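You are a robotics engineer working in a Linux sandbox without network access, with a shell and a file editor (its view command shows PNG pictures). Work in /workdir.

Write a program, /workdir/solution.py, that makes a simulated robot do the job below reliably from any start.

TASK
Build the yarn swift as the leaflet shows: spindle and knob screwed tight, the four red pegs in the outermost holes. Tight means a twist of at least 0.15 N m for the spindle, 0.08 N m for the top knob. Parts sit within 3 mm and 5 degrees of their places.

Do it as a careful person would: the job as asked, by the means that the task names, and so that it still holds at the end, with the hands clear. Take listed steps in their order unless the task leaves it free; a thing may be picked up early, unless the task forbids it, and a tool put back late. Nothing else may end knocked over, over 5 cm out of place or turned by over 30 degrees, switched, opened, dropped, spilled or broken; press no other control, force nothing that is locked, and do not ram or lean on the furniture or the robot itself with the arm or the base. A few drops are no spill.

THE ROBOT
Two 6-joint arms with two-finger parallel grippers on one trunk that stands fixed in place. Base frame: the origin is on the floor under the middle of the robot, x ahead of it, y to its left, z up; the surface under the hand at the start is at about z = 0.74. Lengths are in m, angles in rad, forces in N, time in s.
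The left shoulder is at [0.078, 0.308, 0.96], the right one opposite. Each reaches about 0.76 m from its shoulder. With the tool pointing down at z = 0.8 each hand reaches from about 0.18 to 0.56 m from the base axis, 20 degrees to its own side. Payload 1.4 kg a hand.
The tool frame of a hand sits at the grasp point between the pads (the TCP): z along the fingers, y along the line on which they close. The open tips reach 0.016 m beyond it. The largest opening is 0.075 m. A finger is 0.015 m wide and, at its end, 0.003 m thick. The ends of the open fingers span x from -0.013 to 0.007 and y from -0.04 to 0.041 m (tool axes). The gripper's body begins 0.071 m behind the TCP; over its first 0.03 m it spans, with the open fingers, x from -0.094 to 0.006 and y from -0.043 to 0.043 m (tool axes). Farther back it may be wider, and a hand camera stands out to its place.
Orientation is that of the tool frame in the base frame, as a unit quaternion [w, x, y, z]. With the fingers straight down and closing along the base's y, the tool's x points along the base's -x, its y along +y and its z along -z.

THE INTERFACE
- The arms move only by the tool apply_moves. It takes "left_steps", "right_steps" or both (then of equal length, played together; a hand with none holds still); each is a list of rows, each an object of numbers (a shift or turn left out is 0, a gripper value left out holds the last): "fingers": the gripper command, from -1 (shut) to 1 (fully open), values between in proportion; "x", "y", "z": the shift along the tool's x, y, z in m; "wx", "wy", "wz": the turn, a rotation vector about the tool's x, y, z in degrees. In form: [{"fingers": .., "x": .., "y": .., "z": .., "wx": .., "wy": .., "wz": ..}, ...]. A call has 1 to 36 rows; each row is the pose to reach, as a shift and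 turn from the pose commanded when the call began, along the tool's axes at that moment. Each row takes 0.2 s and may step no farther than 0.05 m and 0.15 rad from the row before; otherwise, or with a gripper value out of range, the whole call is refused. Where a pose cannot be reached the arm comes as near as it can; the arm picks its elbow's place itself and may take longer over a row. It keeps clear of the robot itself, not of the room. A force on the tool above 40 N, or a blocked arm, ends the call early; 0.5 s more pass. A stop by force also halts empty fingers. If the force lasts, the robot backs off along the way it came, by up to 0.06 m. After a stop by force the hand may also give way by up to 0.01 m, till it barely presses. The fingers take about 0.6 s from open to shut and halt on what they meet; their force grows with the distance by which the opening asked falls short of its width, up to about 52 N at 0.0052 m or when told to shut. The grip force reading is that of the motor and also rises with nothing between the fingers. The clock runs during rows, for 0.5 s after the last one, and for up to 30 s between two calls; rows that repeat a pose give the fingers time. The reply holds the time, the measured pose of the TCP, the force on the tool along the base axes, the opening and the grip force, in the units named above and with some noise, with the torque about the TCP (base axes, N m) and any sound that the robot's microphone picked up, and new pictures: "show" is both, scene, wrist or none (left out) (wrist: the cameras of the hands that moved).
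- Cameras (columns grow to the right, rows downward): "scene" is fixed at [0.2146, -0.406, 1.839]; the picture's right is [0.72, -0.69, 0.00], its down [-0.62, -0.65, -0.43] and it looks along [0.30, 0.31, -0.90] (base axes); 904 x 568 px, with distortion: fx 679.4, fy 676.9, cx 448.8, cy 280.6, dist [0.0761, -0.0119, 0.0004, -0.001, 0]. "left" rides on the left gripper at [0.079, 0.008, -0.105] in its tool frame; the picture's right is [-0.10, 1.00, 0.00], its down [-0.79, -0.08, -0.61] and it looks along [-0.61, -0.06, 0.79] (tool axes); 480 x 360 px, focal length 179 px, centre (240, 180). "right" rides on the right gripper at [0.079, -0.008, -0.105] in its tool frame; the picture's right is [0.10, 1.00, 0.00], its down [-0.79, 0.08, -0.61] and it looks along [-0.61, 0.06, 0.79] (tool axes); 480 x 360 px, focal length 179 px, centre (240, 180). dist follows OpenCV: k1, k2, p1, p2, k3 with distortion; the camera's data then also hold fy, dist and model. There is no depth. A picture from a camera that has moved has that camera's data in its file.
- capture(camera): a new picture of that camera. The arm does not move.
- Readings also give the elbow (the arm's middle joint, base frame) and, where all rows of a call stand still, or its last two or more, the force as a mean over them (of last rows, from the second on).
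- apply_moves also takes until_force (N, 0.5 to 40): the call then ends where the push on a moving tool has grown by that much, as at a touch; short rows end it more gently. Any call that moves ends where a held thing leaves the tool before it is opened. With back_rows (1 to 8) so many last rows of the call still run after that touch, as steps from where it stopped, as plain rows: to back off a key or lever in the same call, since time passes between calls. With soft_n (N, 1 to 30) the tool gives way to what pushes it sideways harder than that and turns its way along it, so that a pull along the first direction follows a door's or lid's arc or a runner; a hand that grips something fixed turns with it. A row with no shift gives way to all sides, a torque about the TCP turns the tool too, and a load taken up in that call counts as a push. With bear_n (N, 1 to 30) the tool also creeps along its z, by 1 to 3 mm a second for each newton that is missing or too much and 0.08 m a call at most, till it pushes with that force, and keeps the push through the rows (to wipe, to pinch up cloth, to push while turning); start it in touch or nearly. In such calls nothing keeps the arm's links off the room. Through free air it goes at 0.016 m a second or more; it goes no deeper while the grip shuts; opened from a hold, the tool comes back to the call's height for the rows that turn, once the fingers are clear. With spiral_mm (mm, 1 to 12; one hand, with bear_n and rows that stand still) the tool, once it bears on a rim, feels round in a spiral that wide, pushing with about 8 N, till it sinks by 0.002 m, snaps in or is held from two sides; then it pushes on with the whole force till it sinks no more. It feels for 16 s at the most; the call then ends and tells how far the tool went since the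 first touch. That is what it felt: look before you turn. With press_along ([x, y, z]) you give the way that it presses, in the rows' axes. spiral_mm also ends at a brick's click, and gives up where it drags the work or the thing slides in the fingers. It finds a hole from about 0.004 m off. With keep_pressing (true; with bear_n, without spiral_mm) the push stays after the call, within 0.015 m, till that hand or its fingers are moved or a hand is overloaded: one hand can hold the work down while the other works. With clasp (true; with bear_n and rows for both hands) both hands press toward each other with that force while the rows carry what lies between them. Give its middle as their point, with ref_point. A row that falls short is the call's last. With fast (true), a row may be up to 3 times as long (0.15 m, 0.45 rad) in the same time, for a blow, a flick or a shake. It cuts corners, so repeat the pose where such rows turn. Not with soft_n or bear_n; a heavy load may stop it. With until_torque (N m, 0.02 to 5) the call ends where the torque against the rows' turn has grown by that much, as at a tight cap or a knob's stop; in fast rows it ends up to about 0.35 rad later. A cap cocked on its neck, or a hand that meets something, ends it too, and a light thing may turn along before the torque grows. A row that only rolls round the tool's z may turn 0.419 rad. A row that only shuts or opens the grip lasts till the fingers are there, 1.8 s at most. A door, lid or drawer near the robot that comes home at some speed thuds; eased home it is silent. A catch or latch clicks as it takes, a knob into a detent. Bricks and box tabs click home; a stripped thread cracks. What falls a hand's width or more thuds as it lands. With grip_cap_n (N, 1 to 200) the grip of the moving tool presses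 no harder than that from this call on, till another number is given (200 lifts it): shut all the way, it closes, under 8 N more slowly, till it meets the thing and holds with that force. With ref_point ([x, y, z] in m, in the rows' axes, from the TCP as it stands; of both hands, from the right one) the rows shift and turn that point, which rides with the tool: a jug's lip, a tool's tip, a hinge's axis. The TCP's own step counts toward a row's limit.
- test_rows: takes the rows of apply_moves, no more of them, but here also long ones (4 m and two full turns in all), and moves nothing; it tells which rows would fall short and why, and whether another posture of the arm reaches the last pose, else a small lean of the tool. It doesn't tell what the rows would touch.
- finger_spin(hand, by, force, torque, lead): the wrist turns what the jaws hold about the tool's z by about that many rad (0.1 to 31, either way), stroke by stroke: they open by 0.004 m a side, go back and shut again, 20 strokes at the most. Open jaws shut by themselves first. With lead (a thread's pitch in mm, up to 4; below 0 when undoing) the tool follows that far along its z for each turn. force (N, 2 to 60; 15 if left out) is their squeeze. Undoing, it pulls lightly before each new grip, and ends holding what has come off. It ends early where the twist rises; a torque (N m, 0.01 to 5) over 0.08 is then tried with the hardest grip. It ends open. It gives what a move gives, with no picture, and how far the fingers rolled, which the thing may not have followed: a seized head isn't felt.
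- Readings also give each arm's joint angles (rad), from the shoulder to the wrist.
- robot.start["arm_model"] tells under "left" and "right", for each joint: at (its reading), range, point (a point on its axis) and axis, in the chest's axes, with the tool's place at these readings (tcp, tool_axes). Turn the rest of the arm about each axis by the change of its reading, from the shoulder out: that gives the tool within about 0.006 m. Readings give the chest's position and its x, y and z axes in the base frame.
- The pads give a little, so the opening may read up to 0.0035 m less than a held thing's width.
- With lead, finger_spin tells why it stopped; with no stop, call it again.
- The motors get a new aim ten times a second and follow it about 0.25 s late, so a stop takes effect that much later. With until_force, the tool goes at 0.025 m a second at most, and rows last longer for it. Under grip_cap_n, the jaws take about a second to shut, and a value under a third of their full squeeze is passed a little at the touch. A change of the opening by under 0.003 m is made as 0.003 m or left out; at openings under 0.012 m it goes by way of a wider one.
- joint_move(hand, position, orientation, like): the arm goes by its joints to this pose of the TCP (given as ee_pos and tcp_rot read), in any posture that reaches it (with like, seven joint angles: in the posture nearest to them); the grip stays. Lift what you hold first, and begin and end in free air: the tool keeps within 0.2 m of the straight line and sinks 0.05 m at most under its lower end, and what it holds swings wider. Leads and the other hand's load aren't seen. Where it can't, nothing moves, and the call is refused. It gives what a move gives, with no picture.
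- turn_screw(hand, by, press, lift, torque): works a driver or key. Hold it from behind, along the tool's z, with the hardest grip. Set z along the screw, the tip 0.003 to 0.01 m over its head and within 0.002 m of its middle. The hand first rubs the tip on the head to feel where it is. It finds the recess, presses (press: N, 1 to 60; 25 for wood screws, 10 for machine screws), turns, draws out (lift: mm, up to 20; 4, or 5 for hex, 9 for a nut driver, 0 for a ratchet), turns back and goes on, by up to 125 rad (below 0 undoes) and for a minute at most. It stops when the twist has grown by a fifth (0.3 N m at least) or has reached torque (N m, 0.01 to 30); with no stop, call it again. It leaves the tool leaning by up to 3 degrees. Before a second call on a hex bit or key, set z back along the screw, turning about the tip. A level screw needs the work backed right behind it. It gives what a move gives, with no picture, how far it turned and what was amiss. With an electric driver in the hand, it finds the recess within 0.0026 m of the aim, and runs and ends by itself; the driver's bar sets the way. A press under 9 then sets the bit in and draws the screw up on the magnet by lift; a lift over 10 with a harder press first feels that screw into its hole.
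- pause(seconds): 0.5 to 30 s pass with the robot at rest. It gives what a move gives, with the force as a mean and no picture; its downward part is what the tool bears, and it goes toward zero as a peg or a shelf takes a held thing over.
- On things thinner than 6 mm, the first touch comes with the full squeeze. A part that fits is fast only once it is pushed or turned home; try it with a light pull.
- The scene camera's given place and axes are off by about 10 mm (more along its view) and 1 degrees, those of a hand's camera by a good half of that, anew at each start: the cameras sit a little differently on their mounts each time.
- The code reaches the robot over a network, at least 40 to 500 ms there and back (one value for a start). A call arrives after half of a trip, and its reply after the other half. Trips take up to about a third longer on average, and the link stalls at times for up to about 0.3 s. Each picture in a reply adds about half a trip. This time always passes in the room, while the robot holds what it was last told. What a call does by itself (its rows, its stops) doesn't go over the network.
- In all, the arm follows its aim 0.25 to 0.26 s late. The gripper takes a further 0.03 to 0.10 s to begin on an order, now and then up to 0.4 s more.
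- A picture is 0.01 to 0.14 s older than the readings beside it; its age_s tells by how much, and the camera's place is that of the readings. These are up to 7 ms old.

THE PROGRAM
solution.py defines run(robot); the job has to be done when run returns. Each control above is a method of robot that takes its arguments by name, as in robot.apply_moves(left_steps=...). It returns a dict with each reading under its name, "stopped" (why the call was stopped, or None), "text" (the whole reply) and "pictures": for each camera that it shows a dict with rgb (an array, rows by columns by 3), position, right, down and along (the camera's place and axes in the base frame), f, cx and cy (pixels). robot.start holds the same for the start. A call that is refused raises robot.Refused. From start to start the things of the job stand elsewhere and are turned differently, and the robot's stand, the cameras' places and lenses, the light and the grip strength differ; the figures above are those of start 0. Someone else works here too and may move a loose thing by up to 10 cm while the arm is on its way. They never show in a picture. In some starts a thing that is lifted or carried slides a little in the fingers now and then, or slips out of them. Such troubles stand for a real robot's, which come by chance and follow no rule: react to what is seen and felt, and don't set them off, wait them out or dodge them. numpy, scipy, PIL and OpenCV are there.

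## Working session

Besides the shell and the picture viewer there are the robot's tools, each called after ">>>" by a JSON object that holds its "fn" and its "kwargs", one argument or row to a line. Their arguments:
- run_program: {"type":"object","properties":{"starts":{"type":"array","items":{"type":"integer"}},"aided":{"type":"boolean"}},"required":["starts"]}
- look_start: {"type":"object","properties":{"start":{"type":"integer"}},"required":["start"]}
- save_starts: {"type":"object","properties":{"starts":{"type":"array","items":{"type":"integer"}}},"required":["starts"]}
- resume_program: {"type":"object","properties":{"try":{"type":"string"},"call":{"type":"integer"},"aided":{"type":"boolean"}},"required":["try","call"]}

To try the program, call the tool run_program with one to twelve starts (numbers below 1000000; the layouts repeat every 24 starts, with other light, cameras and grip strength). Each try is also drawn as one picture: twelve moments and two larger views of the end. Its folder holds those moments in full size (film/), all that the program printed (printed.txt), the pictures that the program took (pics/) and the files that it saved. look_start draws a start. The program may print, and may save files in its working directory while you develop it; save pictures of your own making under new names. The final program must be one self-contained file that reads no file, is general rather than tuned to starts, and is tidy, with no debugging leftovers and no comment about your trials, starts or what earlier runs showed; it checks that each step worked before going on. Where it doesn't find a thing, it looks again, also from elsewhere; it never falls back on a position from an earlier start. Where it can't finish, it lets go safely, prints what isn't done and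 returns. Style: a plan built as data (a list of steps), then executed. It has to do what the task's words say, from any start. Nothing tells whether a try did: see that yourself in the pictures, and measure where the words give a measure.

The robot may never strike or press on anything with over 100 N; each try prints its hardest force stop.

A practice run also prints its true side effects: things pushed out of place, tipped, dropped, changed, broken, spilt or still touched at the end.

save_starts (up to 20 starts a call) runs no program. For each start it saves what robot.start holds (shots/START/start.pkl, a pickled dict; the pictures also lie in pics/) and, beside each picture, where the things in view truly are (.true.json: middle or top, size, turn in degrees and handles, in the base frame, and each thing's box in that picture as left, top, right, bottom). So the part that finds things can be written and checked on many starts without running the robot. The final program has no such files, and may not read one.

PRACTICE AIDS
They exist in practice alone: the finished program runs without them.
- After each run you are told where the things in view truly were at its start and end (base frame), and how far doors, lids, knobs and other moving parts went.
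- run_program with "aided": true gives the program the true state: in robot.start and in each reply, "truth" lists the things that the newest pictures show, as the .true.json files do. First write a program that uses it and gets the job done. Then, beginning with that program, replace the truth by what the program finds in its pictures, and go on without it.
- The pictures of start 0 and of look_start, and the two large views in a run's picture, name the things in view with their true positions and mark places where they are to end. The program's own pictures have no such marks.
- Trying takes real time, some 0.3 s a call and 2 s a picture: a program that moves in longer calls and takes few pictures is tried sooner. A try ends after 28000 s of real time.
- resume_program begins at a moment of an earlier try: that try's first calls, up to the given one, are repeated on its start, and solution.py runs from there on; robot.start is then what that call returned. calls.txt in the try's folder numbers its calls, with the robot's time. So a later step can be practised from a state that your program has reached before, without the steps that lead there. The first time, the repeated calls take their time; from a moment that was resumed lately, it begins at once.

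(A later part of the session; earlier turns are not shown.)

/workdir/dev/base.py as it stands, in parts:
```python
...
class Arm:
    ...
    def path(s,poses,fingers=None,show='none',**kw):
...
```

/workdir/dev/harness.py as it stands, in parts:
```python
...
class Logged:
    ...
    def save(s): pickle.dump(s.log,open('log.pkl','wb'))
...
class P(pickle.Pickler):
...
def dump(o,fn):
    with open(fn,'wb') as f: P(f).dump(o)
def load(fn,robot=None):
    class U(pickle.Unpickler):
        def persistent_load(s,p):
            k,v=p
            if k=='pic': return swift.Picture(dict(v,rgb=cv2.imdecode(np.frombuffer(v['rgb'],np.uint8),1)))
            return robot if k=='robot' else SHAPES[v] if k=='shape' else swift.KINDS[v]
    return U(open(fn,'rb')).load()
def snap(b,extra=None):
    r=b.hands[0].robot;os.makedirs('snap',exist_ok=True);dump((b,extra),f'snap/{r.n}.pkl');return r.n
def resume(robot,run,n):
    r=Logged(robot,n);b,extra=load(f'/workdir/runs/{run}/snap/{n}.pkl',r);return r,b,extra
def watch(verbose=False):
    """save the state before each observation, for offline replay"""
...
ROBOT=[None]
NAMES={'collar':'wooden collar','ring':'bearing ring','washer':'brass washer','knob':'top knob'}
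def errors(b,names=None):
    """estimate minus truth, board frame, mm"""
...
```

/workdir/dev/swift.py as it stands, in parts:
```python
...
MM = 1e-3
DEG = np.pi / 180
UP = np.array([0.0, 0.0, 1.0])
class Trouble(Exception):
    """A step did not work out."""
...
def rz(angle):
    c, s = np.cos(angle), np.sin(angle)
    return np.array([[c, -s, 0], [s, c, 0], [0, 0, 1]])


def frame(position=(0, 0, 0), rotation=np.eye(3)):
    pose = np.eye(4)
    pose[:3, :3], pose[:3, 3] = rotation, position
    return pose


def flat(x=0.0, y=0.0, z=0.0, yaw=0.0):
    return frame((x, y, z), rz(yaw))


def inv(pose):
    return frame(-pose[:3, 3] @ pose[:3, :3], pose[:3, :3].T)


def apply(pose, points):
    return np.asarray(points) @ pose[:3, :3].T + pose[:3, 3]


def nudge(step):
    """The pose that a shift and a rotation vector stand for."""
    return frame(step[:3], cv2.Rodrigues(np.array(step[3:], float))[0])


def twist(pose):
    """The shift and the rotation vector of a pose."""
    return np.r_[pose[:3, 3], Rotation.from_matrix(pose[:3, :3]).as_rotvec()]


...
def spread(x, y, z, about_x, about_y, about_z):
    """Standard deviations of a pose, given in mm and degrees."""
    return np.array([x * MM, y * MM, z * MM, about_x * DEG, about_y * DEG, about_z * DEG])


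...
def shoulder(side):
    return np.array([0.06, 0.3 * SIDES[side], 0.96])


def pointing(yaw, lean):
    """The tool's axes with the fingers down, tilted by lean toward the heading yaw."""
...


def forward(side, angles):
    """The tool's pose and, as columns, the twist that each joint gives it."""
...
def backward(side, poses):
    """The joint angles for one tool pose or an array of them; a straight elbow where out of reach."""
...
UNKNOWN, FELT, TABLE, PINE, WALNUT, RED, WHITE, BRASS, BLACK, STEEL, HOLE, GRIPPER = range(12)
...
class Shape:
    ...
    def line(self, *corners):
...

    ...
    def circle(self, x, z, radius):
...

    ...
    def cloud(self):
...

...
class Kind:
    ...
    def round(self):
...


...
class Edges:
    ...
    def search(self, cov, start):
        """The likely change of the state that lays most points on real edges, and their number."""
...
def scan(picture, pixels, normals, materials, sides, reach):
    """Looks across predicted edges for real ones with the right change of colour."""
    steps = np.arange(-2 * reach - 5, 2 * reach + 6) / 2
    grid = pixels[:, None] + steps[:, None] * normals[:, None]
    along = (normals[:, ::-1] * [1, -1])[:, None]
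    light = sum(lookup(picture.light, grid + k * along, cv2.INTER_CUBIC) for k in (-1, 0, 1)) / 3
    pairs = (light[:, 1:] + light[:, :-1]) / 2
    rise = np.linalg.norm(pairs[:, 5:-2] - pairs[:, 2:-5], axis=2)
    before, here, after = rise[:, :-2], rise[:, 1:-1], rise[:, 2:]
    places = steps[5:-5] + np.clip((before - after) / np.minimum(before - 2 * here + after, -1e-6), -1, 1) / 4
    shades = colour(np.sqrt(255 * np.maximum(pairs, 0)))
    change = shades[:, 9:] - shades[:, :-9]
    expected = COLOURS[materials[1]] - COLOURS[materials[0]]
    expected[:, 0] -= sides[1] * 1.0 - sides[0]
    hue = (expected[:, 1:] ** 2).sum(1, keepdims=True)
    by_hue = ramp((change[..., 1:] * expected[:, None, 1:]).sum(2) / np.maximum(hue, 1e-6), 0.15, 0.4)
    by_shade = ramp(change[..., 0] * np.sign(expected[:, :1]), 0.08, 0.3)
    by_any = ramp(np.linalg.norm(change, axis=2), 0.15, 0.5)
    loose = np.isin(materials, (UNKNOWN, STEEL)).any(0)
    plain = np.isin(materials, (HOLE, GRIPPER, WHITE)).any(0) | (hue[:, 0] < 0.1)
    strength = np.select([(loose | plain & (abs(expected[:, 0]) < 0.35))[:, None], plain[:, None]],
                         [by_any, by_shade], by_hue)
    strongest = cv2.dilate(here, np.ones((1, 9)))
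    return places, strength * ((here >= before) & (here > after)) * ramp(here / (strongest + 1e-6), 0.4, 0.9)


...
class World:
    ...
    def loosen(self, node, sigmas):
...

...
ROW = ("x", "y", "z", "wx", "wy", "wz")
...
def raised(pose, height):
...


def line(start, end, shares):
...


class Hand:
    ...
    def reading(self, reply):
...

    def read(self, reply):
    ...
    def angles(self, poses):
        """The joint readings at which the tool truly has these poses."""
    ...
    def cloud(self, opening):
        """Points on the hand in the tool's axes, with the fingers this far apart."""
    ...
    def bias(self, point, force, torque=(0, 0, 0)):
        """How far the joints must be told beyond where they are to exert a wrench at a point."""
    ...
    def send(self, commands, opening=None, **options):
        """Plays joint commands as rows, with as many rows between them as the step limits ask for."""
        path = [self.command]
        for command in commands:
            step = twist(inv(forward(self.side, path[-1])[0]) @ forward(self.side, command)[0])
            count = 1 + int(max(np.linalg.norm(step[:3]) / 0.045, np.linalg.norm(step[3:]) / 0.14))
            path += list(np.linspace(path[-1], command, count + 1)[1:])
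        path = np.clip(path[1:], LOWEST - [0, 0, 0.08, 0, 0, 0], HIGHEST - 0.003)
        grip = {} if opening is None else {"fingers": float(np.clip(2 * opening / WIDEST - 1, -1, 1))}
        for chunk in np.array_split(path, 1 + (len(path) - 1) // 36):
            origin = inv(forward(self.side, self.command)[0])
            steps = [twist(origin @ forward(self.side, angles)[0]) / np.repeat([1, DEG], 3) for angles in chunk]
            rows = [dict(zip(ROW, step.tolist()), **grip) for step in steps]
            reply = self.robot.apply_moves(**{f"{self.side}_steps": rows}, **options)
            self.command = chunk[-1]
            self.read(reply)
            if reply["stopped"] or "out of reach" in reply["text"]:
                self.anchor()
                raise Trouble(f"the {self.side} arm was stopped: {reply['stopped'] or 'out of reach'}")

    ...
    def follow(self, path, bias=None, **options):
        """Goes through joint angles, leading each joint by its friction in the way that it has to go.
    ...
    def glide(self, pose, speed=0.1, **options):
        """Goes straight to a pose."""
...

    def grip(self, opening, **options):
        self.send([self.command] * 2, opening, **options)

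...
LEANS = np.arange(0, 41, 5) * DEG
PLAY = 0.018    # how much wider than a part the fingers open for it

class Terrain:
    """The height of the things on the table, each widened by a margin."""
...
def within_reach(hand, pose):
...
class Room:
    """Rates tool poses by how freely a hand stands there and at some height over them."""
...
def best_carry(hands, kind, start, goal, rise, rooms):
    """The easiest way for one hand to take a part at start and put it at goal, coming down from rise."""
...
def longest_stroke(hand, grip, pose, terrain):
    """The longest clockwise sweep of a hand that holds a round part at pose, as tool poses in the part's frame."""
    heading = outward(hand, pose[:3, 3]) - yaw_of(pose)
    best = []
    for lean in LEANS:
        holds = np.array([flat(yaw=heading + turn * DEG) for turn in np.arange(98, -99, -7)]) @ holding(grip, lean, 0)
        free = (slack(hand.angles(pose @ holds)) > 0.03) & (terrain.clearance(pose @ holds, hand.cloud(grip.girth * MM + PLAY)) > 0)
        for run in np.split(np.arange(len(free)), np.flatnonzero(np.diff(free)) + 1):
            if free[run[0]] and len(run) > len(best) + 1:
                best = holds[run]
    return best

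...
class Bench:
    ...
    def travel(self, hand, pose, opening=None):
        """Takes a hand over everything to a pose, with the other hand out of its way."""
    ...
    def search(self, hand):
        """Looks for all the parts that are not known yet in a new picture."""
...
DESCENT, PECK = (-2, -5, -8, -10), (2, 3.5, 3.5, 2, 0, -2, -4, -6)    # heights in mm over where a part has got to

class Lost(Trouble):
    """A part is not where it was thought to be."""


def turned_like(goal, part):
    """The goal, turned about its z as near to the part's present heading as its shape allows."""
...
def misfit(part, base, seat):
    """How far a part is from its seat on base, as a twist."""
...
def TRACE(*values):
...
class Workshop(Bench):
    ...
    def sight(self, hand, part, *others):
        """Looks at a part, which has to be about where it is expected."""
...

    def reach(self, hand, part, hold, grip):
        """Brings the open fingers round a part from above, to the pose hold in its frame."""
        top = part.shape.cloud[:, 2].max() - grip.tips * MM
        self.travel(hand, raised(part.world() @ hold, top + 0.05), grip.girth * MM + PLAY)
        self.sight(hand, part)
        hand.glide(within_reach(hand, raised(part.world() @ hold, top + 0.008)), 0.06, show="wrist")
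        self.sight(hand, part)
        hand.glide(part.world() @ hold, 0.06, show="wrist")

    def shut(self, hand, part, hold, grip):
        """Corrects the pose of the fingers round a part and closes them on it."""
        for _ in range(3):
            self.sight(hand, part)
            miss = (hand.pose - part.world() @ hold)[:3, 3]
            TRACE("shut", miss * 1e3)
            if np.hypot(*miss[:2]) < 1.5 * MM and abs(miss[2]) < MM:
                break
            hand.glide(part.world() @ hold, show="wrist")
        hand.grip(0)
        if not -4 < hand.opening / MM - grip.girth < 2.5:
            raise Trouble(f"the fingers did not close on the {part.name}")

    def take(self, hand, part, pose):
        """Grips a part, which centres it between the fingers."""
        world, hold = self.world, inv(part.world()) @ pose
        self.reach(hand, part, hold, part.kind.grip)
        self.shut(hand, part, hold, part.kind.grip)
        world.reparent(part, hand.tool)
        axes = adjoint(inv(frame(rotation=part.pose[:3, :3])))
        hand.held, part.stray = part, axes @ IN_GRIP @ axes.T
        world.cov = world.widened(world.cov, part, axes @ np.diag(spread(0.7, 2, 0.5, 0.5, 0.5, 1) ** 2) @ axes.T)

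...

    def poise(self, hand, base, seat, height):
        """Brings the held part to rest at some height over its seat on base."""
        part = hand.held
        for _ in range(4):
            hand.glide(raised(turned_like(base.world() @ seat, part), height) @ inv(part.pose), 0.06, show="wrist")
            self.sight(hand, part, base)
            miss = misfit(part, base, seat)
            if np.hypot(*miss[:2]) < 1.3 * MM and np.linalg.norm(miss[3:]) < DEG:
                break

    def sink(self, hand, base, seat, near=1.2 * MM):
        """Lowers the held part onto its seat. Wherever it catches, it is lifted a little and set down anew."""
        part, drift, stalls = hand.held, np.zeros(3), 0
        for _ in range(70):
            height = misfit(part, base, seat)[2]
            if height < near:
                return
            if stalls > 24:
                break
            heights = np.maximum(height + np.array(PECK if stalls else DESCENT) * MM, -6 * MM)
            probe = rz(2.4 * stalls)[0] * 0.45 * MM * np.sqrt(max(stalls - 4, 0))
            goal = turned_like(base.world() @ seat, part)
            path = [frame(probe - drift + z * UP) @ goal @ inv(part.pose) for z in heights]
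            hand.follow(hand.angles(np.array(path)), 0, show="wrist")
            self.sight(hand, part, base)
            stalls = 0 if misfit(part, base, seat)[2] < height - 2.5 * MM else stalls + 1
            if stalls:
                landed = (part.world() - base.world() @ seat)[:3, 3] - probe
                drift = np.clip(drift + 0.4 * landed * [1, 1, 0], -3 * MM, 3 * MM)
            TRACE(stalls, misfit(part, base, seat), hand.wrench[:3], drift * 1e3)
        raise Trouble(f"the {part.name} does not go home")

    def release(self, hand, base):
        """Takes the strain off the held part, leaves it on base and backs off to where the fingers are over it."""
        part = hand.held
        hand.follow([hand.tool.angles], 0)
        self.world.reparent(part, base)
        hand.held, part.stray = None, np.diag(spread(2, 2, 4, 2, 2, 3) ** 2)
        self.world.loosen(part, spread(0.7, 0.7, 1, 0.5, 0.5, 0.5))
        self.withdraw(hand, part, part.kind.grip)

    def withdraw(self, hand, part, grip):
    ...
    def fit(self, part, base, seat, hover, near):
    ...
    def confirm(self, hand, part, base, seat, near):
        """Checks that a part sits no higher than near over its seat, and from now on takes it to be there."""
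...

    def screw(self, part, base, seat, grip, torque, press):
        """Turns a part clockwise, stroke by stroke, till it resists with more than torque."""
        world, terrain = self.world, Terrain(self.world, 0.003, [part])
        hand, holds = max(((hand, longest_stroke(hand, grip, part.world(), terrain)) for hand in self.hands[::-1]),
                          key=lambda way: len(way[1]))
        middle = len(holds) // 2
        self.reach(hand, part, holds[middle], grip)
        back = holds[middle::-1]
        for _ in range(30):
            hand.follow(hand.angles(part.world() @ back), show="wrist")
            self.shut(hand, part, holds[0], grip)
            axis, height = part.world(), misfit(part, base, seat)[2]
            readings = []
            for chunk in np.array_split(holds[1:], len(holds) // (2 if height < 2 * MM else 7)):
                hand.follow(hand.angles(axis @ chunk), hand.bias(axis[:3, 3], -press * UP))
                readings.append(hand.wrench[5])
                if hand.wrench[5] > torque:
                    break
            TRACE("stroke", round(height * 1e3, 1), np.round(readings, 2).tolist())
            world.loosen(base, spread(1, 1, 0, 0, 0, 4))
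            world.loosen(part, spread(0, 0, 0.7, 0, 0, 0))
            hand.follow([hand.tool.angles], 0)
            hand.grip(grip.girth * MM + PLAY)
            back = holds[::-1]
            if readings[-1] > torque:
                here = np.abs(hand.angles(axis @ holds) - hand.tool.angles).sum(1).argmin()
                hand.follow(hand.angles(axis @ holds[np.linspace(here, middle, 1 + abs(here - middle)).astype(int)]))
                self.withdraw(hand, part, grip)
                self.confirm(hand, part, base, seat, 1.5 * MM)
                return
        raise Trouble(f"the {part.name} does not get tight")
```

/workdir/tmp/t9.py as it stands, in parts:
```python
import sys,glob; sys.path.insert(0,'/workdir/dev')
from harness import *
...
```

View /workdir/tmp/w.png

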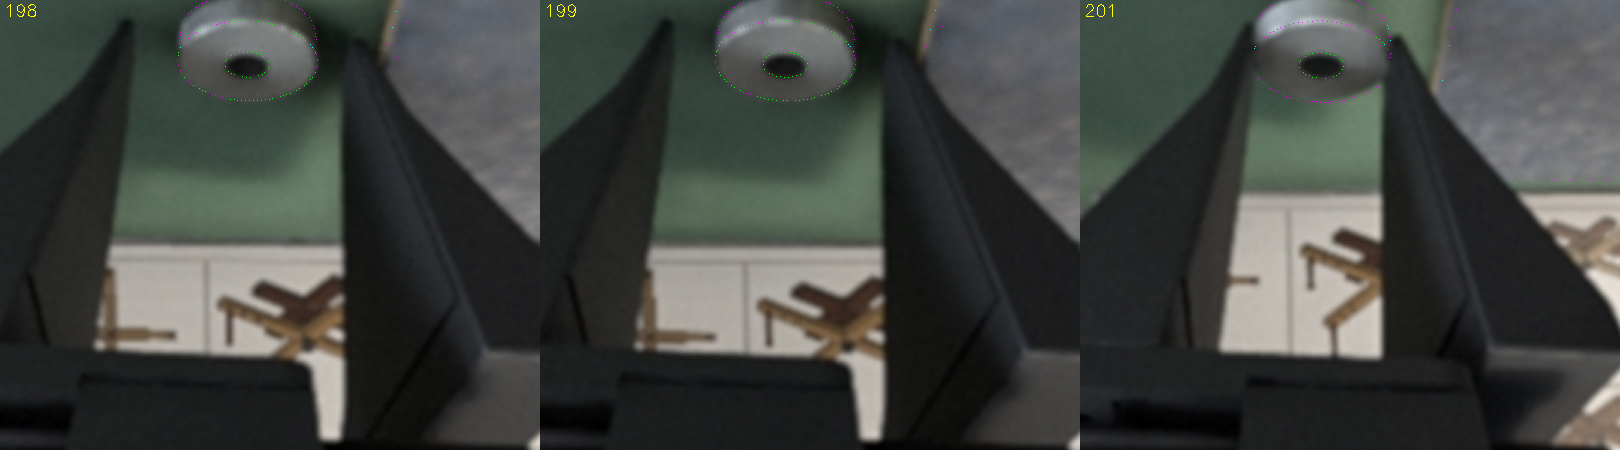

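```bash
cd /workdir && cat > tmp/t.py <<'EOF'
import sys,pickle; sys.path.insert(0,'/workdir/dev')
from swift import *
from harness import *
L=pickle.load(open('/workdir/runs/029_start9/log.pkl','rb'))
b,_=load('/workdir/runs/027_start9/snap/44.pkl');h=b.hands[1];cmd=h.command
prev=None
for n,name,kw,r in L[:120]:
    if name!='apply_moves' or 'left_steps' not in kw: continue
    rows=kw['left_steps'];st=np.array([rows[-1].get(k,0) for k in ROW])*np.repeat([1,DEG],3)
    new=backward('left',forward('left',cmd)[0]@nudge(st));q=h.reading(r)
    if n<56 or 92<n<118 :print(n,len(rows),'dcmd',((new-cmd)*1e3).round().astype(int),'lag',((new-q)*1e3).round().astype(int),'dq',prev is not None and ((q-prev)*1e3).round().astype(int),'z',round(r['left_ee_pos'][2]*1e3,1),r['left_force'][2],q[2].round(2))
    cmd=new;prev=q
EOF
python tmp/t.py
```

```text
46 7 dcmd [  -7   91 -267  246   34   64] lag [ -4  12 -10   8   4   5] dq False z 927.7 -1.7 0.71
47 6 dcmd [  0  64  59 -62   0  -2] lag [-2  7  3 -5  4  3] dq [ -1  69  46 -49   0   0] z 881.1 0.0 0.76
48 9 dcmd [  -2  153   19 -114    4    2] lag [-4 12 -5 -1  6  5] dq [   0  148   27 -118    2    0] z 801.6 0.2 0.78
49 16 dcmd [  30  -22    9  210  166 1687] lag [  2  -8 -20  17  -1   2] dq [  24   -2   25  193  173 1691] z 794.3 -0.7 0.81
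50 3 dcmd [  7  -1  -3   9 -14 -15] lag [ 2 -2  3 -2 -5 -6] dq [  7  -7 -27  28 -11  -7] z 804.5 -0.6 0.78
51 3 dcmd [ -2  22  15 -18  16  -2] lag [ 0 12 -9  5  5  1] dq [  0   9  28 -26   7  -8] z 792.9 0.2 0.81
52 3 dcmd [ -2 -14 -16  12 -12   7] lag [ 2 -3  0  0 -3  1] dq [ -4   1 -26  17  -4   7] z 799.1 0.6 0.78
53 2 dcmd [0 0 0 0 0 0] lag [ 0 -2  0  0 -3  3] dq [ 2  0  0  0  0 -2] z 799.2 0.7 0.78
54 9 dcmd [  -6   86   56 -149  -26 -865] lag [  0  78  48  -1  16 -11] dq [  -6    5    8 -148  -45 -851] z 795.1 12.3 0.79
55 8 dcmd [ -22    8   -3  -60 -130 -827] lag [ -1  92  30  12  13 -14] dq [ -21   -6   15  -73 -127 -823] z 795.3 13.5 0.81
93 2 dcmd [0 0 0 0 0 0] lag [ 1 -6 -9  9 -1  8] dq [ 0  2 -3  4  1  1] z 795.9 -0.1 0.8
94 9 dcmd [  -7   98   51 -146  -35 -865] lag [-1 84 40  2 17 -6] dq [  -5    9    3 -140  -52 -851] z 791.4 12.7 0.8
95 8 dcmd [ -22    2   -3  -60 -128 -829] lag [  0  87  32   6  10 -17] dq [ -23   -1    5  -64 -121 -818] z 791.8 12.1 0.81
96 8 dcmd [ -19  -16    1   68 -145 -828] lag [ -1  73  35  18  -3 -10] dq [ -18   -2   -1   56 -132 -835] z 792.9 11.4 0.81
97 8 dcmd [  -6    2   -7  139  -51 -859] lag [ 0 68 42  8 -9 -7] dq [  -7    7  -14  149  -45 -861] z 792.5 11.0 0.79
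98 3 dcmd [ -1 -65 -50  -2  10  10] lag [ -1  15 -20  13  -3   2] dq [  0 -12  12  -6   3   0] z 795.6 -0.5 0.8
99 2 dcmd [0 0 0 0 0 0] lag [ -1  13 -17  11  -3   4] dq [ 0  2 -3  1  0 -1] z 795.4 1.6 0.8
100 30 dcmd [  54  -20   12    2  349 3374] lag [  1  -4 -19  17  -1   3] dq [  52   -4   14   -4  348 3374] z 792.5 -0.6 0.81
101 3 dcmd [  4  -2  -8   2  -6 -10] lag [ 3 -3  3 -1 -2 -3] dq [  2  -2 -29  20  -5  -3] z 801.1 0.2 0.79
102 3 dcmd [ -4  19  13 -16  10  -2] lag [-1  8  4 -1  5  0] dq [  0   8  12 -15   2  -5] z 794.0 0.8 0.8
103 2 dcmd [0 0 0 0 0 0] lag [ 0  7 -8  5  2 -2] dq [-1  1 12 -6  3  2] z 790.3 0.0 0.81
104 9 dcmd [  -8   73   42 -140  -32 -854] lag [  1  73  32  10   9 -16] dq [ -10    7    1 -145  -40 -840] z 787.4 11.5 0.81
105 8 dcmd [ -19    5   -2  -59 -136 -828] lag [ -1  72  38   9   9 -11] dq [ -17    6   -8  -57 -136 -833] z 787.5 11.5 0.8
106 8 dcmd [ -19  -13   11   65 -142 -829] lag [  1  72  27  32   1 -13] dq [ -21  -13   22   42 -133 -827] z 788.2 10.9 0.82
107 8 dcmd [  -6    1  -11  141  -54 -858] lag [ 2 70 25 22 -7 -4] dq [  -7    4   -9  152  -47 -867] z 788.1 10.7 0.82
108 3 dcmd [ -2 -70 -28 -18   8   6] lag [ -1  14 -20  16  -3   2] dq [  1 -13  17 -13   4   0] z 790.7 1.2 0.83
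109 2 dcmd [0 0 0 0 0 0] lag [  0  12 -16  13  -3   3] dq [-1  2 -5  3  0 -1] z 791.0 0.6 0.83
110 30 dcmd [  55  -16  -14   18  353 3373] lag [  2  -6 -13   7   0   3] dq [  54    2  -16   23  350 3373] z 792.6 -0.9 0.81
111 3 dcmd [  3 -10  21 -16   1  -8] lag [  5 -16   5  -6  -1  -3] dq [ 0  0  3 -3  3 -2] z 791.8 -0.8 0.82
112 3 dcmd [ 2 -5  2 -4 -6 -2] lag [  3 -14  -6   1  -5  -2] dq [  4  -7  13 -11  -2  -3] z 791.9 -1.8 0.83
113 3 dcmd [ -6  -1 -16  10  -3   0] lag [  0 -14 -10   0  -8  -5] dq [ -3  -1 -13  10   0   3] z 795.7 -2.1 0.82
114 2 dcmd [0 0 0 0 0 0] lag [  0 -12 -11   5  -8  -2] dq [ 0 -2  2 -4  0 -3] z 796.5 -0.1 0.82
115 9 dcmd [  -6  105   55 -149  -29 -861] lag [  0  89  30  11  13 -16] dq [  -6    5   14 -155  -51 -847] z 791.5 13.5 0.83
116 8 dcmd [ -21   -2   -7  -56 -131 -827] lag [  0  81  35  10  14 -12] dq [ -20    7  -12  -55 -132 -831] z 792.1 12.5 0.82
117 8 dcmd [ -19  -17    7   62 -144 -829] lag [  0  72  31  21   8 -11] dq [ -19   -8   11   50 -138 -830] z 792.9 11.1 0.83
```

```bash
cd /workdir && python - <<'EOF'
p='src/c_vision.py';s=open(p).read()
s=s.replace("np.isin(materials, (UNKNOWN, STEEL)).any(0)","np.isin(materials, (UNKNOWN, STEEL, WHITE)).any(0)").replace("(HOLE, GRIPPER, WHITE)","(HOLE, GRIPPER)")
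open(p,'w').write(s)
p='src/d_hands.py';s=open(p).read()
s=s.replace('''    def grip(self, opening''','''    def land(self, pose, before=(), **options):
        """Comes down on a pose from just above it, where the joints' friction is best known."""
        path = [raised(way, 8 * MM) for way in before] + [raised(pose, height * MM) for height in (6, 8, 8, 6, 3.5, 1.2, 0)]
        self.follow(self.angles(np.array(path)), **options)

    def grip(self, opening''')
open(p,'w').write(s)
p='src/g_skills.py';s=open(p).read()
i=s.index('    def reach(self');j=s.index('    def take(')
s=s[:i]+'''    def reach(self, hand, part, hold, grip):
        """Brings the open fingers round a part from above, to the pose hold in its frame."""
        top = part.shape.cloud[:, 2].max() - grip.tips * MM
        self.travel(hand, raised(part.world() @ hold, top + 0.05), grip.girth * MM + PLAY)
        self.sight(hand, part)
        hand.glide(within_reach(hand, raised(part.world() @ hold, top + 0.008)), 0.06, show="wrist")
        self.sight(hand, part)
        hand.glide(part.world() @ hold, 0.06, show="wrist")
        self.sight(hand, part)

    def shut(self, hand, part, hold, grip):
        """Corrects the pose of the fingers round a part and closes them on it."""
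        for _ in range(3):
            miss = (hand.pose - part.world() @ hold)[:3, 3]
            TRACE("shut", miss * 1e3)
            if np.hypot(*miss[:2]) < 2 * MM and abs(miss[2]) < 1.3 * MM:
                break
            hand.land(part.world() @ hold)
        hand.grip(0)
        if not -4 < hand.opening / MM - grip.girth < 2.5:
            raise Trouble(f"the fingers did not close on the {part.name}")

'''+s[j:]
i=s.index('    def poise(');j=s.index('    def release(')
s=s[:i]+'''    def poise(self, hand, base, seat, height):
        """Brings the held part to rest at some height over its seat on base."""
        part = hand.held
        for _ in range(4):
            hand.glide(raised(turned_like(base.world() @ seat, part), height) @ inv(part.pose), 0.06, show="wrist")
            self.sight(hand, part, base)
            miss = misfit(part, base, seat)
            if np.hypot(*miss[:2]) < 2 * MM and np.linalg.norm(miss[3:]) < DEG:
                break

    def sink(self, hand, base, seat, near):
        """Lowers the held part onto its seat. Wherever it catches, it is lifted a little and set down anew."""
        part, drift, stalls, log = hand.held, np.zeros(3), 0, []
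        for _ in range(100):
            height = misfit(part, base, seat)[2]
            if height < near:
                TRACE(*log)
                return
            if stalls > 36:
                break
            heights = np.maximum(height + np.array(PECK if stalls else DESCENT) * MM, -6 * MM)
            probe = rz(2.4 * stalls)[0] * 0.4 * MM * np.sqrt(np.clip(stalls - 2, 0, 14))
            goal = turned_like(base.world() @ seat, part)
            path = [frame(probe - drift + z * UP) @ goal @ inv(part.pose) for z in heights]
            hand.follow(hand.angles(np.array(path)), 0)
            reached = misfit(part, base, seat)[2]
            stalls = 0 if reached < height - 2.5 * MM else stalls + 1
            if stalls % 3 == 1 or reached < near:
                self.sight(hand, part, base)
            if stalls:
                landed = (part.world() - base.world() @ seat)[:3, 3] - probe
                drift = np.clip(drift + max(1 / (stalls + 1), 0.2) * landed * [1, 1, 0], -3 * MM, 3 * MM)
            log.append("%.0f(%.1f,%.1f)" % tuple(misfit(part, base, seat)[[2, 0, 1]] * 1e3))
        TRACE(*log)
        raise Trouble(f"the {part.name} does not go home")

'''+s[j:]
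i=s.index('    def screw(')
s=s[:i]+'''    def screw(self, part, base, seat, grip, torque, press):
        """Turns a part clockwise, stroke by stroke, till it resists with more than torque."""
        world, terrain = self.world, Terrain(self.world, 0.003, [part])
        hand, holds = max(((hand, longest_stroke(hand, grip, part.world(), terrain)) for hand in self.hands[::-1]),
                          key=lambda way: len(way[1]))
        at = middle = len(holds) // 2
        self.reach(hand, part, holds[middle], grip)
        height = misfit(part, base, seat)[2]
        for stroke in range(30):
            hand.land(part.world() @ holds[0], part.world() @ holds[at:0:-1])
            self.shut(hand, part, holds[0], grip)
            axis, ending, readings = part.world(), height < 2.5 * MM, []
            for chunk in np.array_split(np.arange(1, len(holds)), len(holds) // (3 if ending else 9)):
                hand.follow(hand.angles(axis @ holds[chunk]), hand.bias(axis[:3, 3], -(press if ending else 4) * UP))
                at = chunk[-1]
                readings.append(hand.wrench[5])
                if hand.wrench[5] > torque:
                    break
            TRACE("stroke", round(height * 1e3, 1), np.round(readings, 2).tolist())
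            height -= PITCH * at * STROKE_STEP / (2 * np.pi)
            part.pose = part.pose @ flat(z=max(height, 0) - misfit(part, base, seat)[2])
            hand.follow([hand.tool.angles], 0)
            hand.grip(grip.girth * MM + PLAY)
            if readings[-1] > torque or stroke % 4 == 3:
                world.loosen(base, spread(1, 1, 0, 0, 0, 6))
                world.loosen(part, spread(0, 0, 1, 0, 0, 0))
                self.sight(hand, part, base)
            if readings[-1] > torque:
                hand.follow(hand.angles(raised(axis @ holds[np.linspace(at, middle, 1 + abs(at - middle)).astype(int)], 5 * MM)))
                self.withdraw(hand, part, grip)
                self.confirm(hand, part, base, seat, 2.5 * MM)
                return
        raise Trouble(f"the {part.name} does not get tight")
'''
s=s.replace("class Lost(","PITCH = 1 * MM\n\n\nclass Lost(",1).replace("\n\n\nPITCH","\nPITCH")
open(p,'w').write(s)
p='src/e_planning.py';s=open(p).read()
s=s.replace("holds = np.array([flat(yaw=heading + turn * DEG) for turn in np.arange(98, -99, -7)])","holds = np.array([flat(yaw=heading + step * STROKE_STEP) for step in range(14, -15, -1)])")
s=s.replace("PLAY = 0.018 ","STROKE_STEP = 7 * DEG\nPLAY = 0.018 ")
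open(p,'w').write(s)
EOF
./build.sh; cat > solution.py <<'EOF'
import sys,time; sys.path.insert(0,'/workdir/dev')
from swift import *
from harness import *
def tr(name): 
    t=ROBOT[0].seen[name][0];return t['centre'],t['yaw'],t['tilt']
def run(robot):
    robot,b,_=resume(robot,'029_start9',195);ROBOT[0]=robot;W=b.world;watch(False);P=b.parts;base=P['studded foot']
    t0=time.time()
    def done(k): print('==',k,snap(b),round(time.time()-t0),tr(NAMES.get(k,k)),tr('studded foot'),errors(b,[k,'studded foot']))
    try:
        b.fit(P['ring'],base,flat(z=.06),.044,1.5*MM);done('ring')
        b.fit(P['lower arm'],base,flat(z=.068),.036,1.5*MM);done('lower arm')
        b.fit(P['upper arm'],P['lower arm'],flat(yaw=np.pi/2),.027,1.5*MM);done('upper arm')
        b.fit(P['washer'],base,flat(z=.086),.018,1.5*MM);done('washer')
        b.fit(P['knob'],base,flat(z=.089),.015,7.5*MM);done('knob')
    except Trouble as e: print(e)
    finally: robot.save();print(robot.n);snap(b)
EOF
```

```text
(no output)
```

>>> {"fn": "resume_program", "kwargs": {
  "try": "029_start9",
  "call": 195,
  "aided": true
}}

```text
start 9: the program ran to its end; ended at 603 s after 59 calls; force stops 0; side effects: none; picture: runs/030_start9/film.png
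truly, at the start (base frame, m): studded foot middle [0.485, 0.0, 0.763], turned -90.0 degrees; cross foot middle [0.475, -0.335, 0.758], turned 0.0 degrees; wooden collar middle [0.576, -0.112, 0.768], turned 89.0 degrees; bearing ring middle [0.472, -0.403, 0.744], turned 140.0 degrees; lower arm middle [0.278, 0.0, 0.757], turned -90.0 degrees; upper arm middle [0.338, 0.0, 0.757], turned -90.0 degrees; brass washer middle [0.305, -0.27, 0.758], turned -90.0 degrees; skein peg middle [0.56, 0.325, 0.796], turned -90.0 degrees; skein peg middle [0.49, 0.325, 0.796], turned -90.0 degrees; skein peg middle [0.56, 0.27, 0.796], turned -90.0 degrees; skein peg middle [0.49, 0.27, 0.796], turned -90.0 degrees; spindle middle [0.56, 0.19, 0.788], turned -90.0 degrees; top knob middle [0.45, -0.255, 0.757], turned -90.0 degrees; tea towel middle [0.402, 0.501, 0.76], its own corners [[0.445, 0.488, 0.741], [0.481, 0.608, 0.742], [0.404, 0.588, 0.742], [0.287, 0.444, 0.741]], 24% lying open; work board middle [0.43, 0.0, 0.752], turned -90.0 degrees
truly, at the end (base frame, m): studded foot middle [0.483, 0.001, 0.764], turned -92.0 degrees; cross foot middle [0.483, 0.001, 0.758], turned -1.0 degrees; wooden collar middle [0.483, 0.001, 0.788], turned 107.0 degrees; bearing ring middle [0.483, 0.0, 0.812], turned -172.0 degrees; lower arm middle [0.483, 0.001, 0.825], turned -92.0 degrees; upper arm middle [0.483, 0.001, 0.825], turned 178.0 degrees; brass washer middle [0.305, -0.27, 0.758], turned -90.0 degrees; skein peg middle [0.56, 0.325, 0.796], turned -90.0 degrees; skein peg middle [0.49, 0.325, 0.796], turned -90.0 degrees; skein peg middle [0.56, 0.27, 0.796], turned -90.0 degrees; skein peg middle [0.49, 0.27, 0.796], turned -90.0 degrees; spindle middle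 [0.483, 0.001, 0.808], turned -147.0 degrees; top knob middle [0.45, -0.255, 0.757], turned -90.0 degrees; tea towel middle [0.402, 0.501, 0.76], its own corners [[0.445, 0.488, 0.741], [0.481, 0.608, 0.742], [0.404, 0.588, 0.742], [0.287, 0.444, 0.741]], 24% lying open; work board middle [0.43, 0.0, 0.752], turned -90.0 degrees; swift leaflet middle [0.731, -0.335, 0.873], turned -90.0 degrees
      carry ring right 1.16
      shut [-2.8 -0.3  1.2]
      shut [ 0.1 -0.9  0.8]
      poised [ 0.   1.5 40.3  6.2 10.5 -0. ]
      30(1.1,-1.0) 28(0.9,-0.5) 22(0.6,0.3) 12(0.9,0.1) 2(0.8,0.2) 0(1.1,-0.6)
      left [ 0.9 -0.6 -0.1 -4.4 21.6  0. ]
== ring 214 27 ([0.483, 0.0, 0.812], -172.0, 0) ([0.482, 0.001, 0.764], -92.0, 0) studd [1, 0, -1] ring [-1, 1, 0]
      carry lower arm right 1.94
      shut [ 0.   0.1 -0.6]
      poised [-0.5  1.6 33.6  5.7  6.9  1.9]
      24(-0.2,-0.2) 14(0.6,0.3) 6(-0.1,-0.9) 1(0.1,-0.7)
      left [ 0.3 -0.7  0.7 -9.3  1.1 -0.8]
== lower arm 229 50 ([0.483, 0.001, 0.825], -92.0, 0) ([0.482, 0.001, 0.764], -92.0, 0) studd [0, 0, -1] lower [-1, 0, 0]
      carry upper arm right 1.75
      shut [-0.7 -0.5 -1.1]
      poised [ 1.2 -0.4 28.  -7.8 -3.   2.8]
      18(0.3,0.7) 11(0.2,1.8) 13(1.5,0.5) 13(-0.7,1.2) 13(1.0,0.3) 13(0.4,-0.5) 7(-1.5,0.5) -0(0.2,0.4)
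      left [ 0.5  0.7 -0.1  5.5  1.9 -3.1]
== upper arm 250 93 ([0.483, 0.001, 0.825], 178.0, 0) ([0.483, 0.001, 0.764], -92.0, 0) studd [-1, 0, -1] upper [0, 0, 0]
      carry washer right 1.11
the right arm was stopped: out of reach
254
```

```bash
cd /workdir && cat > tmp/t.py <<'EOF'
import sys,pickle; sys.path.insert(0,'/workdir/dev')
from swift import *
from harness import *
L=pickle.load(open('/workdir/runs/030_start9/log.pkl','rb'))
for n,name,kw,r in L[-5:]:
    print(n,name,len(kw.get('right_steps',[])),r.get('right_ee_pos'),r.get('right_joint angles'),r['stopped'],[l for l in r['text'].split('\n') if 'reach' in l])
b,_=load('/workdir/runs/030_start9/snap/250.pkl');W=b.world;p=b.parts['washer'];room=Room(W,[p])
c=best_carry(b.hands,p.kind,p.world(),b.parts['studded foot'].world()@flat(z=.086),.04,(room,room))
print(c.hand.angles(c.take),c.hand.angles(c.put),apply(inv(W.trunk.world()),c.take[:3,3]))
EOF
python tmp/t.py; grep -n "reach" runs/030_start9/printed.txt
```

```text
250 apply_moves 5 [0.4479, 0.0113, 0.87] [0.667, 0.799, 0.0, 1.14, 0.913, 1.714, 0.724] None []
251 apply_moves 23 [0.3036, -0.2705, 0.8345] [0.103, -0.129, 0.0, 2.576, 0.279, 1.534, -0.035] None []
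252 apply_moves 6 [0.2993, -0.27, 0.788] [0.11, 0.049, 0.0, 2.656, 0.047, 1.539, -0.037] None []
253 apply_moves 4 [0.2992, -0.27, 0.7879] [0.11, 0.049, 0.0, 2.656, 0.047, 1.539, -0.037] None ["right hand out of reach, approached as far as the arm can: row 1 (row 1: the arm would meet the robot's body; short by 0.004 m and 0.0 rad)"]
254 joint_move 0 [0.2992, -0.2702, 0.7881] [0.108, 0.049, 0.0, 2.656, 0.049, 1.539, -0.037] None []
[ 0.1   0.1   2.67 -0.03  0.04  0.04] [0.61 0.83 1.16 0.75 0.09 0.18] [ 0.29 -0.27  0.77]
21:the right arm was stopped: out of reach
```

```bash
cd /workdir && cp solution.py tmp/sol_fit.py && cat > solution.py <<'EOF'
import sys,time,re,pickle; sys.path.insert(0,'/workdir/dev')
from swift import *
def run(robot):
    out=[]
    for side in ('right',):
        w,*xyz=robot.start[f'{side}_tcp_rot'];P=frame(robot.start[f'{side}_ee_pos'],Rotation.from_quat([*xyz,w]).as_matrix())
        for head in (-30,0,25,50,70):
         for z in (.76,.82,.89,.96):
          for lean in (0,15,30,60):
           for yaw in (-90,-45,0,45,90):
            rs=np.arange(.40,.11,-.01)
            poses=[frame(np.r_[shoulder(side)[:2]+r*rz(head*DEG)[:2,0],z],pointing((head+yaw)*DEG,lean*DEG)) for r in rs]
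            rows=[dict(zip(ROW,(twist(inv(P)@p)/np.repeat([1,DEG],3)).tolist())) for p in poses]
            try: t=robot.test_rows(**{side+'_steps':rows})['text']
            except robot.Refused as e: t='REF '+str(e)
            out.append((side,head,z,lean,yaw,t))
    pickle.dump(out,open('map.pkl','wb'));print(out[12][-1][:900])
EOF
```

```text
(no output)
```

>>> {"fn": "run_program", "kwargs": {
  "starts": [9]
}}

```text
start 9: the program ran to its end; ended at 57 s after 400 calls; force stops 0; side effects: none; picture: runs/031_start9/film.png
truly, at the start (base frame, m): studded foot middle [0.485, 0.0, 0.763], turned -90.0 degrees; cross foot middle [0.475, -0.335, 0.758], turned 0.0 degrees; wooden collar middle [0.576, -0.112, 0.768], turned 89.0 degrees; bearing ring middle [0.472, -0.403, 0.744], turned 140.0 degrees; lower arm middle [0.278, 0.0, 0.757], turned -90.0 degrees; upper arm middle [0.338, 0.0, 0.757], turned -90.0 degrees; brass washer middle [0.305, -0.27, 0.758], turned -90.0 degrees; skein peg middle [0.56, 0.325, 0.796], turned -90.0 degrees; skein peg middle [0.49, 0.325, 0.796], turned -90.0 degrees; skein peg middle [0.56, 0.27, 0.796], turned -90.0 degrees; skein peg middle [0.49, 0.27, 0.796], turned -90.0 degrees; spindle middle [0.56, 0.19, 0.788], turned -90.0 degrees; top knob middle [0.45, -0.255, 0.757], turned -90.0 degrees; tea towel middle [0.402, 0.501, 0.76], its own corners [[0.445, 0.488, 0.741], [0.481, 0.608, 0.742], [0.404, 0.588, 0.742], [0.287, 0.444, 0.741]], 24% lying open; work board middle [0.43, 0.0, 0.752], turned -90.0 degrees
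truly, at the end (base frame, m): studded foot middle [0.485, 0.0, 0.763], turned -90.0 degrees; cross foot middle [0.475, -0.335, 0.758], turned 0.0 degrees; wooden collar middle [0.576, -0.112, 0.768], turned 89.0 degrees; bearing ring middle [0.472, -0.403, 0.744], turned 140.0 degrees; lower arm middle [0.278, 0.0, 0.757], turned -90.0 degrees; upper arm middle [0.338, 0.0, 0.757], turned -90.0 degrees; brass washer middle [0.305, -0.27, 0.758], turned -90.0 degrees; skein peg middle [0.56, 0.325, 0.796], turned -90.0 degrees; skein peg middle [0.49, 0.325, 0.796], turned -90.0 degrees; skein peg middle [0.56, 0.27, 0.796], turned -90.0 degrees; skein peg middle [0.49, 0.27, 0.796], turned -90.0 degrees; spindle middle [0.56, 0.19, 0.788], turned -90.0 degrees; top knob middle [0.45, -0.255, 0.757], turned -90.0 degrees; tea towel middle [0.402, 0.501, 0.76], its own corners [[0.445, 0.488, 0.741], [0.481, 0.608, 0.742], [0.404, 0.588, 0.742], [0.287, 0.444, 0.741]], 24% lying open; work board middle [0.43, 0.0, 0.752], turned -90.0 degrees
right hand would fall short: row 14, 15, 16, 17, 18, 19, 20, 21, 22, 23, 24, 25, 26, 27, 28, 29, 30 (row 14: the arm would meet the robot's body; short by 0.01 m and 0.0 rad; no clear posture reaches the last pose from here)
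```

```bash
cd /workdir && cat > tmp/t.py <<'EOF'
import sys,pickle,re; sys.path.insert(0,'/workdir/dev')
from swift import *
from harness import *
out=pickle.load(open('/workdir/runs/031_start9/map.pkl','rb'))
T={}
for side,head,z,lean,yaw,t in out:
    m=re.search(r'\(row (\d+): ([^;]*)',t)
    T[head,z,lean,yaw]=(f"{41-int(m[1])}"+('B' if 'body' in m[2] else 'j' if 'joint' in m[2] else '?')) if m else '--' if 'REF' not in t else 'REF'
print({re.search(r'\(row (\d+): ([^;]*)',o[-1])[2] for o in out if '(row' in o[-1]})
for z in (.76,.82,.89,.96):
  for lean in (0,15,30,60):
    print(z,'%2d'%lean,' | '.join(' '.join('%3s'%T[h,z,lean,y] for y in (-90,-45,0,45,90)) for h in (-30,0,25,50,70)))
EOF
python tmp/t.py
```

```text
{"the arm would meet the robot's body", 'joint 4 at its end (1 is at the shoulder)', 'joint 3 at its end (1 is at the shoulder)', 'joint 6 at its end (1 is at the shoulder)', "the arm can't take that pose from this posture"}
0.76  0 21B 18B 15B 14B 18B | 16B 14B 14B 15B 16B | 17B 14B 14B 17B 21B | 22B 17B 24B 26B 33B | 37B 39B 40B 40B 40B
0.76 15 21B 19B 25B 22B 19B | 16B 20B 23B 19B 16B | 19B 25B 24B 18B 20B | 33B 36B 28B 26B 31B | 40B 40B 40B 40B 40B
0.76 30 21B 19B 27B 21B 20B | 16B 22B 25B 20B 16B | 20B 27B 26B 19B 19B | 35B 39B 30B 26B 28B | 40B 40B 40B 40B 40B
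0.76 60 40j 20B 30j 24B 40j | 40j 20B 30j 20B 40j | 40j 25B 30j 19B 40j | 40j 40B 30j 25B 40j | 40B 40B 40B 40B 40j
0.82  0 20B 18B 16B 14B 17B | 15B 14B 16B 14B 15B | 17B 13B 16B 17B 19B | 22B 17B 23B 25B 28B | 37B 38B 40B 40B 40B
0.82 15 18B 18B 17B 15B 18B | 15B 15B 17B 15B 15B | 17B 15B 17B 17B 18B | 23B 19B 24B 24B 25B | 40B 40B 40B 40B 40B
0.82 30 18B 19B 20B 16B 19B | 16B 16B 19B 16B 16B | 18B 17B 19B 18B 17B | 25B 21B 25B 24B 23B | 40B 40B 40B 40B 40B
0.82 60 40j 20B 28j 20B 40j | 40j 22B 28j 21B 40j | 40j 28B 28j 19B 40j | 40j 40B 32B 25B 40j | 40B 40B 40B 40B 40j
0.89  0 12B  -- 15B  -- 12B | 12B  -- 15B  -- 12B | 12B  -- 15B  -- 12B | 12B  -- 15B 11B 12B | 14B  -- 15B 13B 14B
0.89 15 13B 11B 18B 11B 13B | 13B 11B 18B 11B 13B | 13B 11B 18B 11B 12B | 12B 11B 18B 11B 13B | 13B 11B 18B 13B 14B
0.89 30 12B 12B 21B 12B 12B | 12B 12B 21B 12B 12B | 12B 12B 21B 12B 12B | 12B 12B 21B 12B 12B | 13B 12B 21B 13B 14B
0.89 60 40j 13? 21B 14B 40j | 39j 15B 20B 13j 40j | 40j 18B 20B 13j 39j | 40j 18B 22B 13j 39j | 40j 13? 25B 13j 40j
0.96  0 11B  --  --  --  -- |  --  --  --  --  -- | 11B  --  --  --  -- |  --  --  --  --  -- |  --  --  --  --  --
0.96 15 11B  -- 11B  -- 11B | 11B  -- 11B  -- 11B | 11B  -- 11B  -- 11B | 11B  -- 11B  -- 11B | 11B  -- 11B  -- 11B
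0.96 30 12j  -- 18B  -- 12j | 12j  -- 18B  -- 12j | 12j  -- 18B  -- 12j | 12j  -- 18B  -- 12j | 12j  -- 18B  -- 12j
0.96 60 40j 14j 22B 14j 40j | 40j 14j 22B 14j 40j | 40j 14j 22B 14j 40j | 40j 14j 22B 14j 40j | 40j 14j 22B 14j 40j
```

```bash
cd /workdir && cat > tmp/t.py <<'EOF'
import sys,pickle,re; sys.path.insert(0,'/workdir/dev')
from swift import *
from harness import *
from scipy.optimize import differential_evolution
out=pickle.load(open('/workdir/runs/031_start9/map.pkl','rb'))
P=[];Y=[]
for side,head,z,lean,yaw,t in out:
    m=re.search(r'\(row (\d+): ([^;]*)',t)
    if m and 'body' not in m[2]: k=int(m[1])-1;bad=False
    elif m: k=int(m[1])-1;bad=True
    else: k=29;bad=False
    rs=np.arange(.40,.11,-.01)
    f=lambda r:frame(np.r_[shoulder(side)[:2]+r*rz(head*DEG)[:2,0],z],pointing((head+yaw)*DEG,lean*DEG))
    if lean>30: continue
    for r in rs[max(0,k-4):k]: P.append(f(r));Y.append(0)
    if bad and k<len(rs): P.append(f(rs[k]));Y.append(1)
P=np.array(P);Y=np.array(Y);print(len(Y),Y.sum())
pickle.dump((P,Y),open('/workdir/tmp/body.pkl','wb'))
im=np.full((700,1500,3),255,np.uint8)
keys={'cam':(0.0795,-.0075,-.105),'tip':(0,0,.016),'palm':(-.044,0,-.1),'wrist':(-.044,0,-.2)}
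for i,(k,v) in enumerate(list(keys.items())[:3]):
    pts=(P@np.r_[v,1])[:,:3]
    for p,y in zip(pts,Y):
        if y:
            c=cv2.applyColorMap(np.uint8([[np.clip((p[2]-.74)/.35*255,0,255)]]),cv2.COLORMAP_JET)[0,0].tolist()
            cv2.circle(im,(int(500*i+40+p[0]*1000),int(150-p[1]*1000)),3,c,-1)
    for x in (0,.1,.2,.3): cv2.line(im,(int(500*i+40+x*1000),0),(int(500*i+40+x*1000),700),(200,200,200))
    for y in (0,-.1,-.2,-.3,-.4): cv2.line(im,(0,int(150-y*1000)),(1500,int(150-y*1000)),(200,200,200))
    cv2.putText(im,k,(500*i+50,20),0,.7,(0,0,0),2)
cv2.imwrite('/workdir/tmp/w.png',im)
EOF
python tmp/t.py
```

```text
1325 239
```

View /workdir/tmp/w.png

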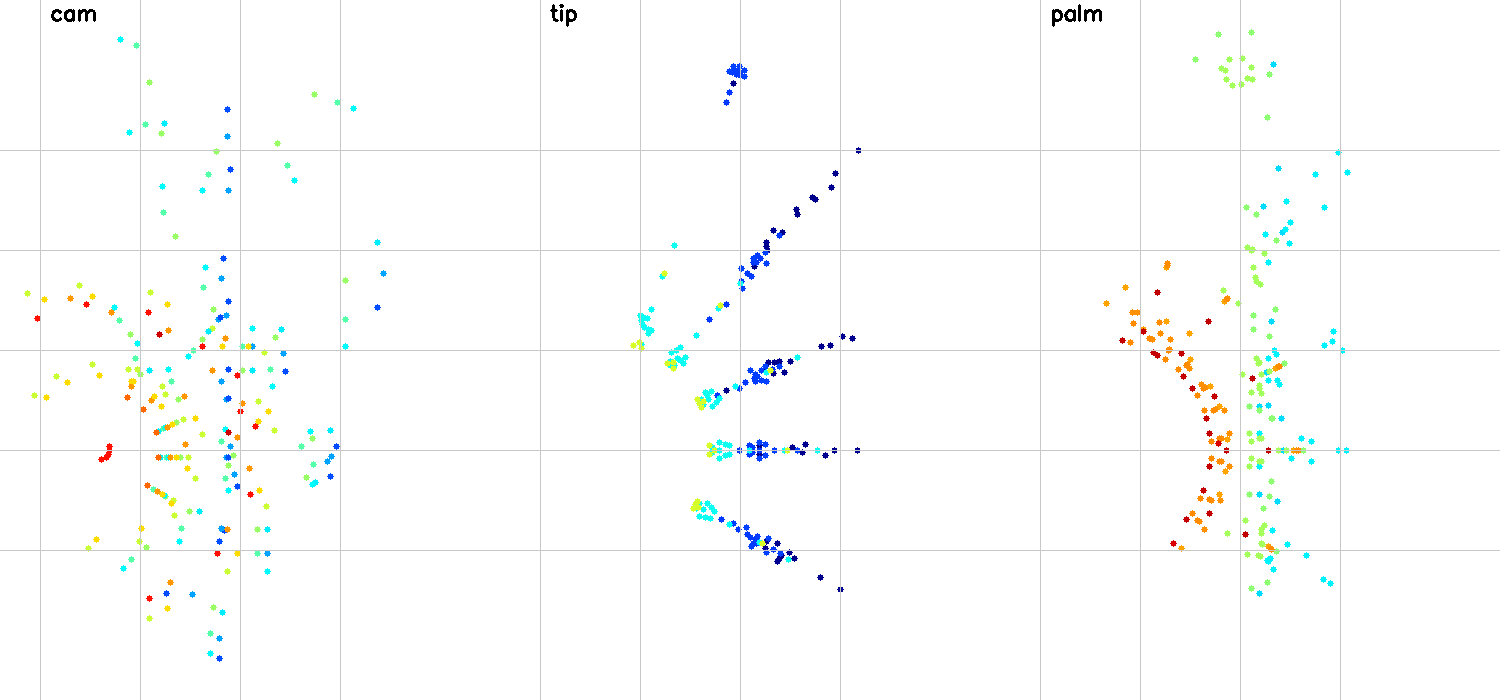

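```bash
cd /workdir && cat > tmp/t.py <<'EOF'
import sys,pickle,re; sys.path.insert(0,'/workdir/dev')
from swift import *
from harness import *
from scipy.optimize import differential_evolution
P,Y=pickle.load(open('/workdir/tmp/body.pkl','rb'))
keys=np.array([(0.0795,-.0075,-.105),(0,0,0),(-.044,0,-.07),(-.044,0,-.12)])
pts=(P[:,None]@np.c_[keys,np.ones(len(keys))][:,:,None])[...,:3,0]
def clear(p):
    X,Z,R,Zc=p[:4];rad=p[4:]
    d1=np.hypot(np.maximum(pts[...,0]-X,0),np.maximum(pts[...,2]-Z,0))-rad
    d2=np.hypot(np.maximum(np.hypot(pts[...,0]-.06,pts[...,1]+.3)-R,0),np.maximum(pts[...,2]-Zc,0))-rad
    return np.minimum(d1,d2).min(1)
def loss(p):
    c=clear(p);return (np.maximum(c[Y==1]+.002,0).sum()*5+np.maximum(.002-c[Y==0],0).sum())
r=differential_evolution(loss,[(.05,.2),(.8,1),(.02,.15),(.85,1.2)]+[(.01,.09)]*4,seed=1,maxiter=150,tol=1e-4)
c=clear(r.x);print(r.x.round(3).tolist(),r.fun,'bad max',np.sort(c[Y==1])[-12:]*1e3,'good min',np.sort(c[Y==0])[[0,5,20,50,100]]*1e3)
EOF
python tmp/t.py
```

```text
[0.18, 0.85, 0.074, 1.003, 0.01, 0.038, 0.058, 0.023] 2.4283515116793426 bad max [2.24 2.51 2.81 2.81 4.61 4.61 4.61 4.61 5.25 5.25 6.66 6.66] good min [-38.08 -29.33 -21.94 -10.04  -3.51]
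```

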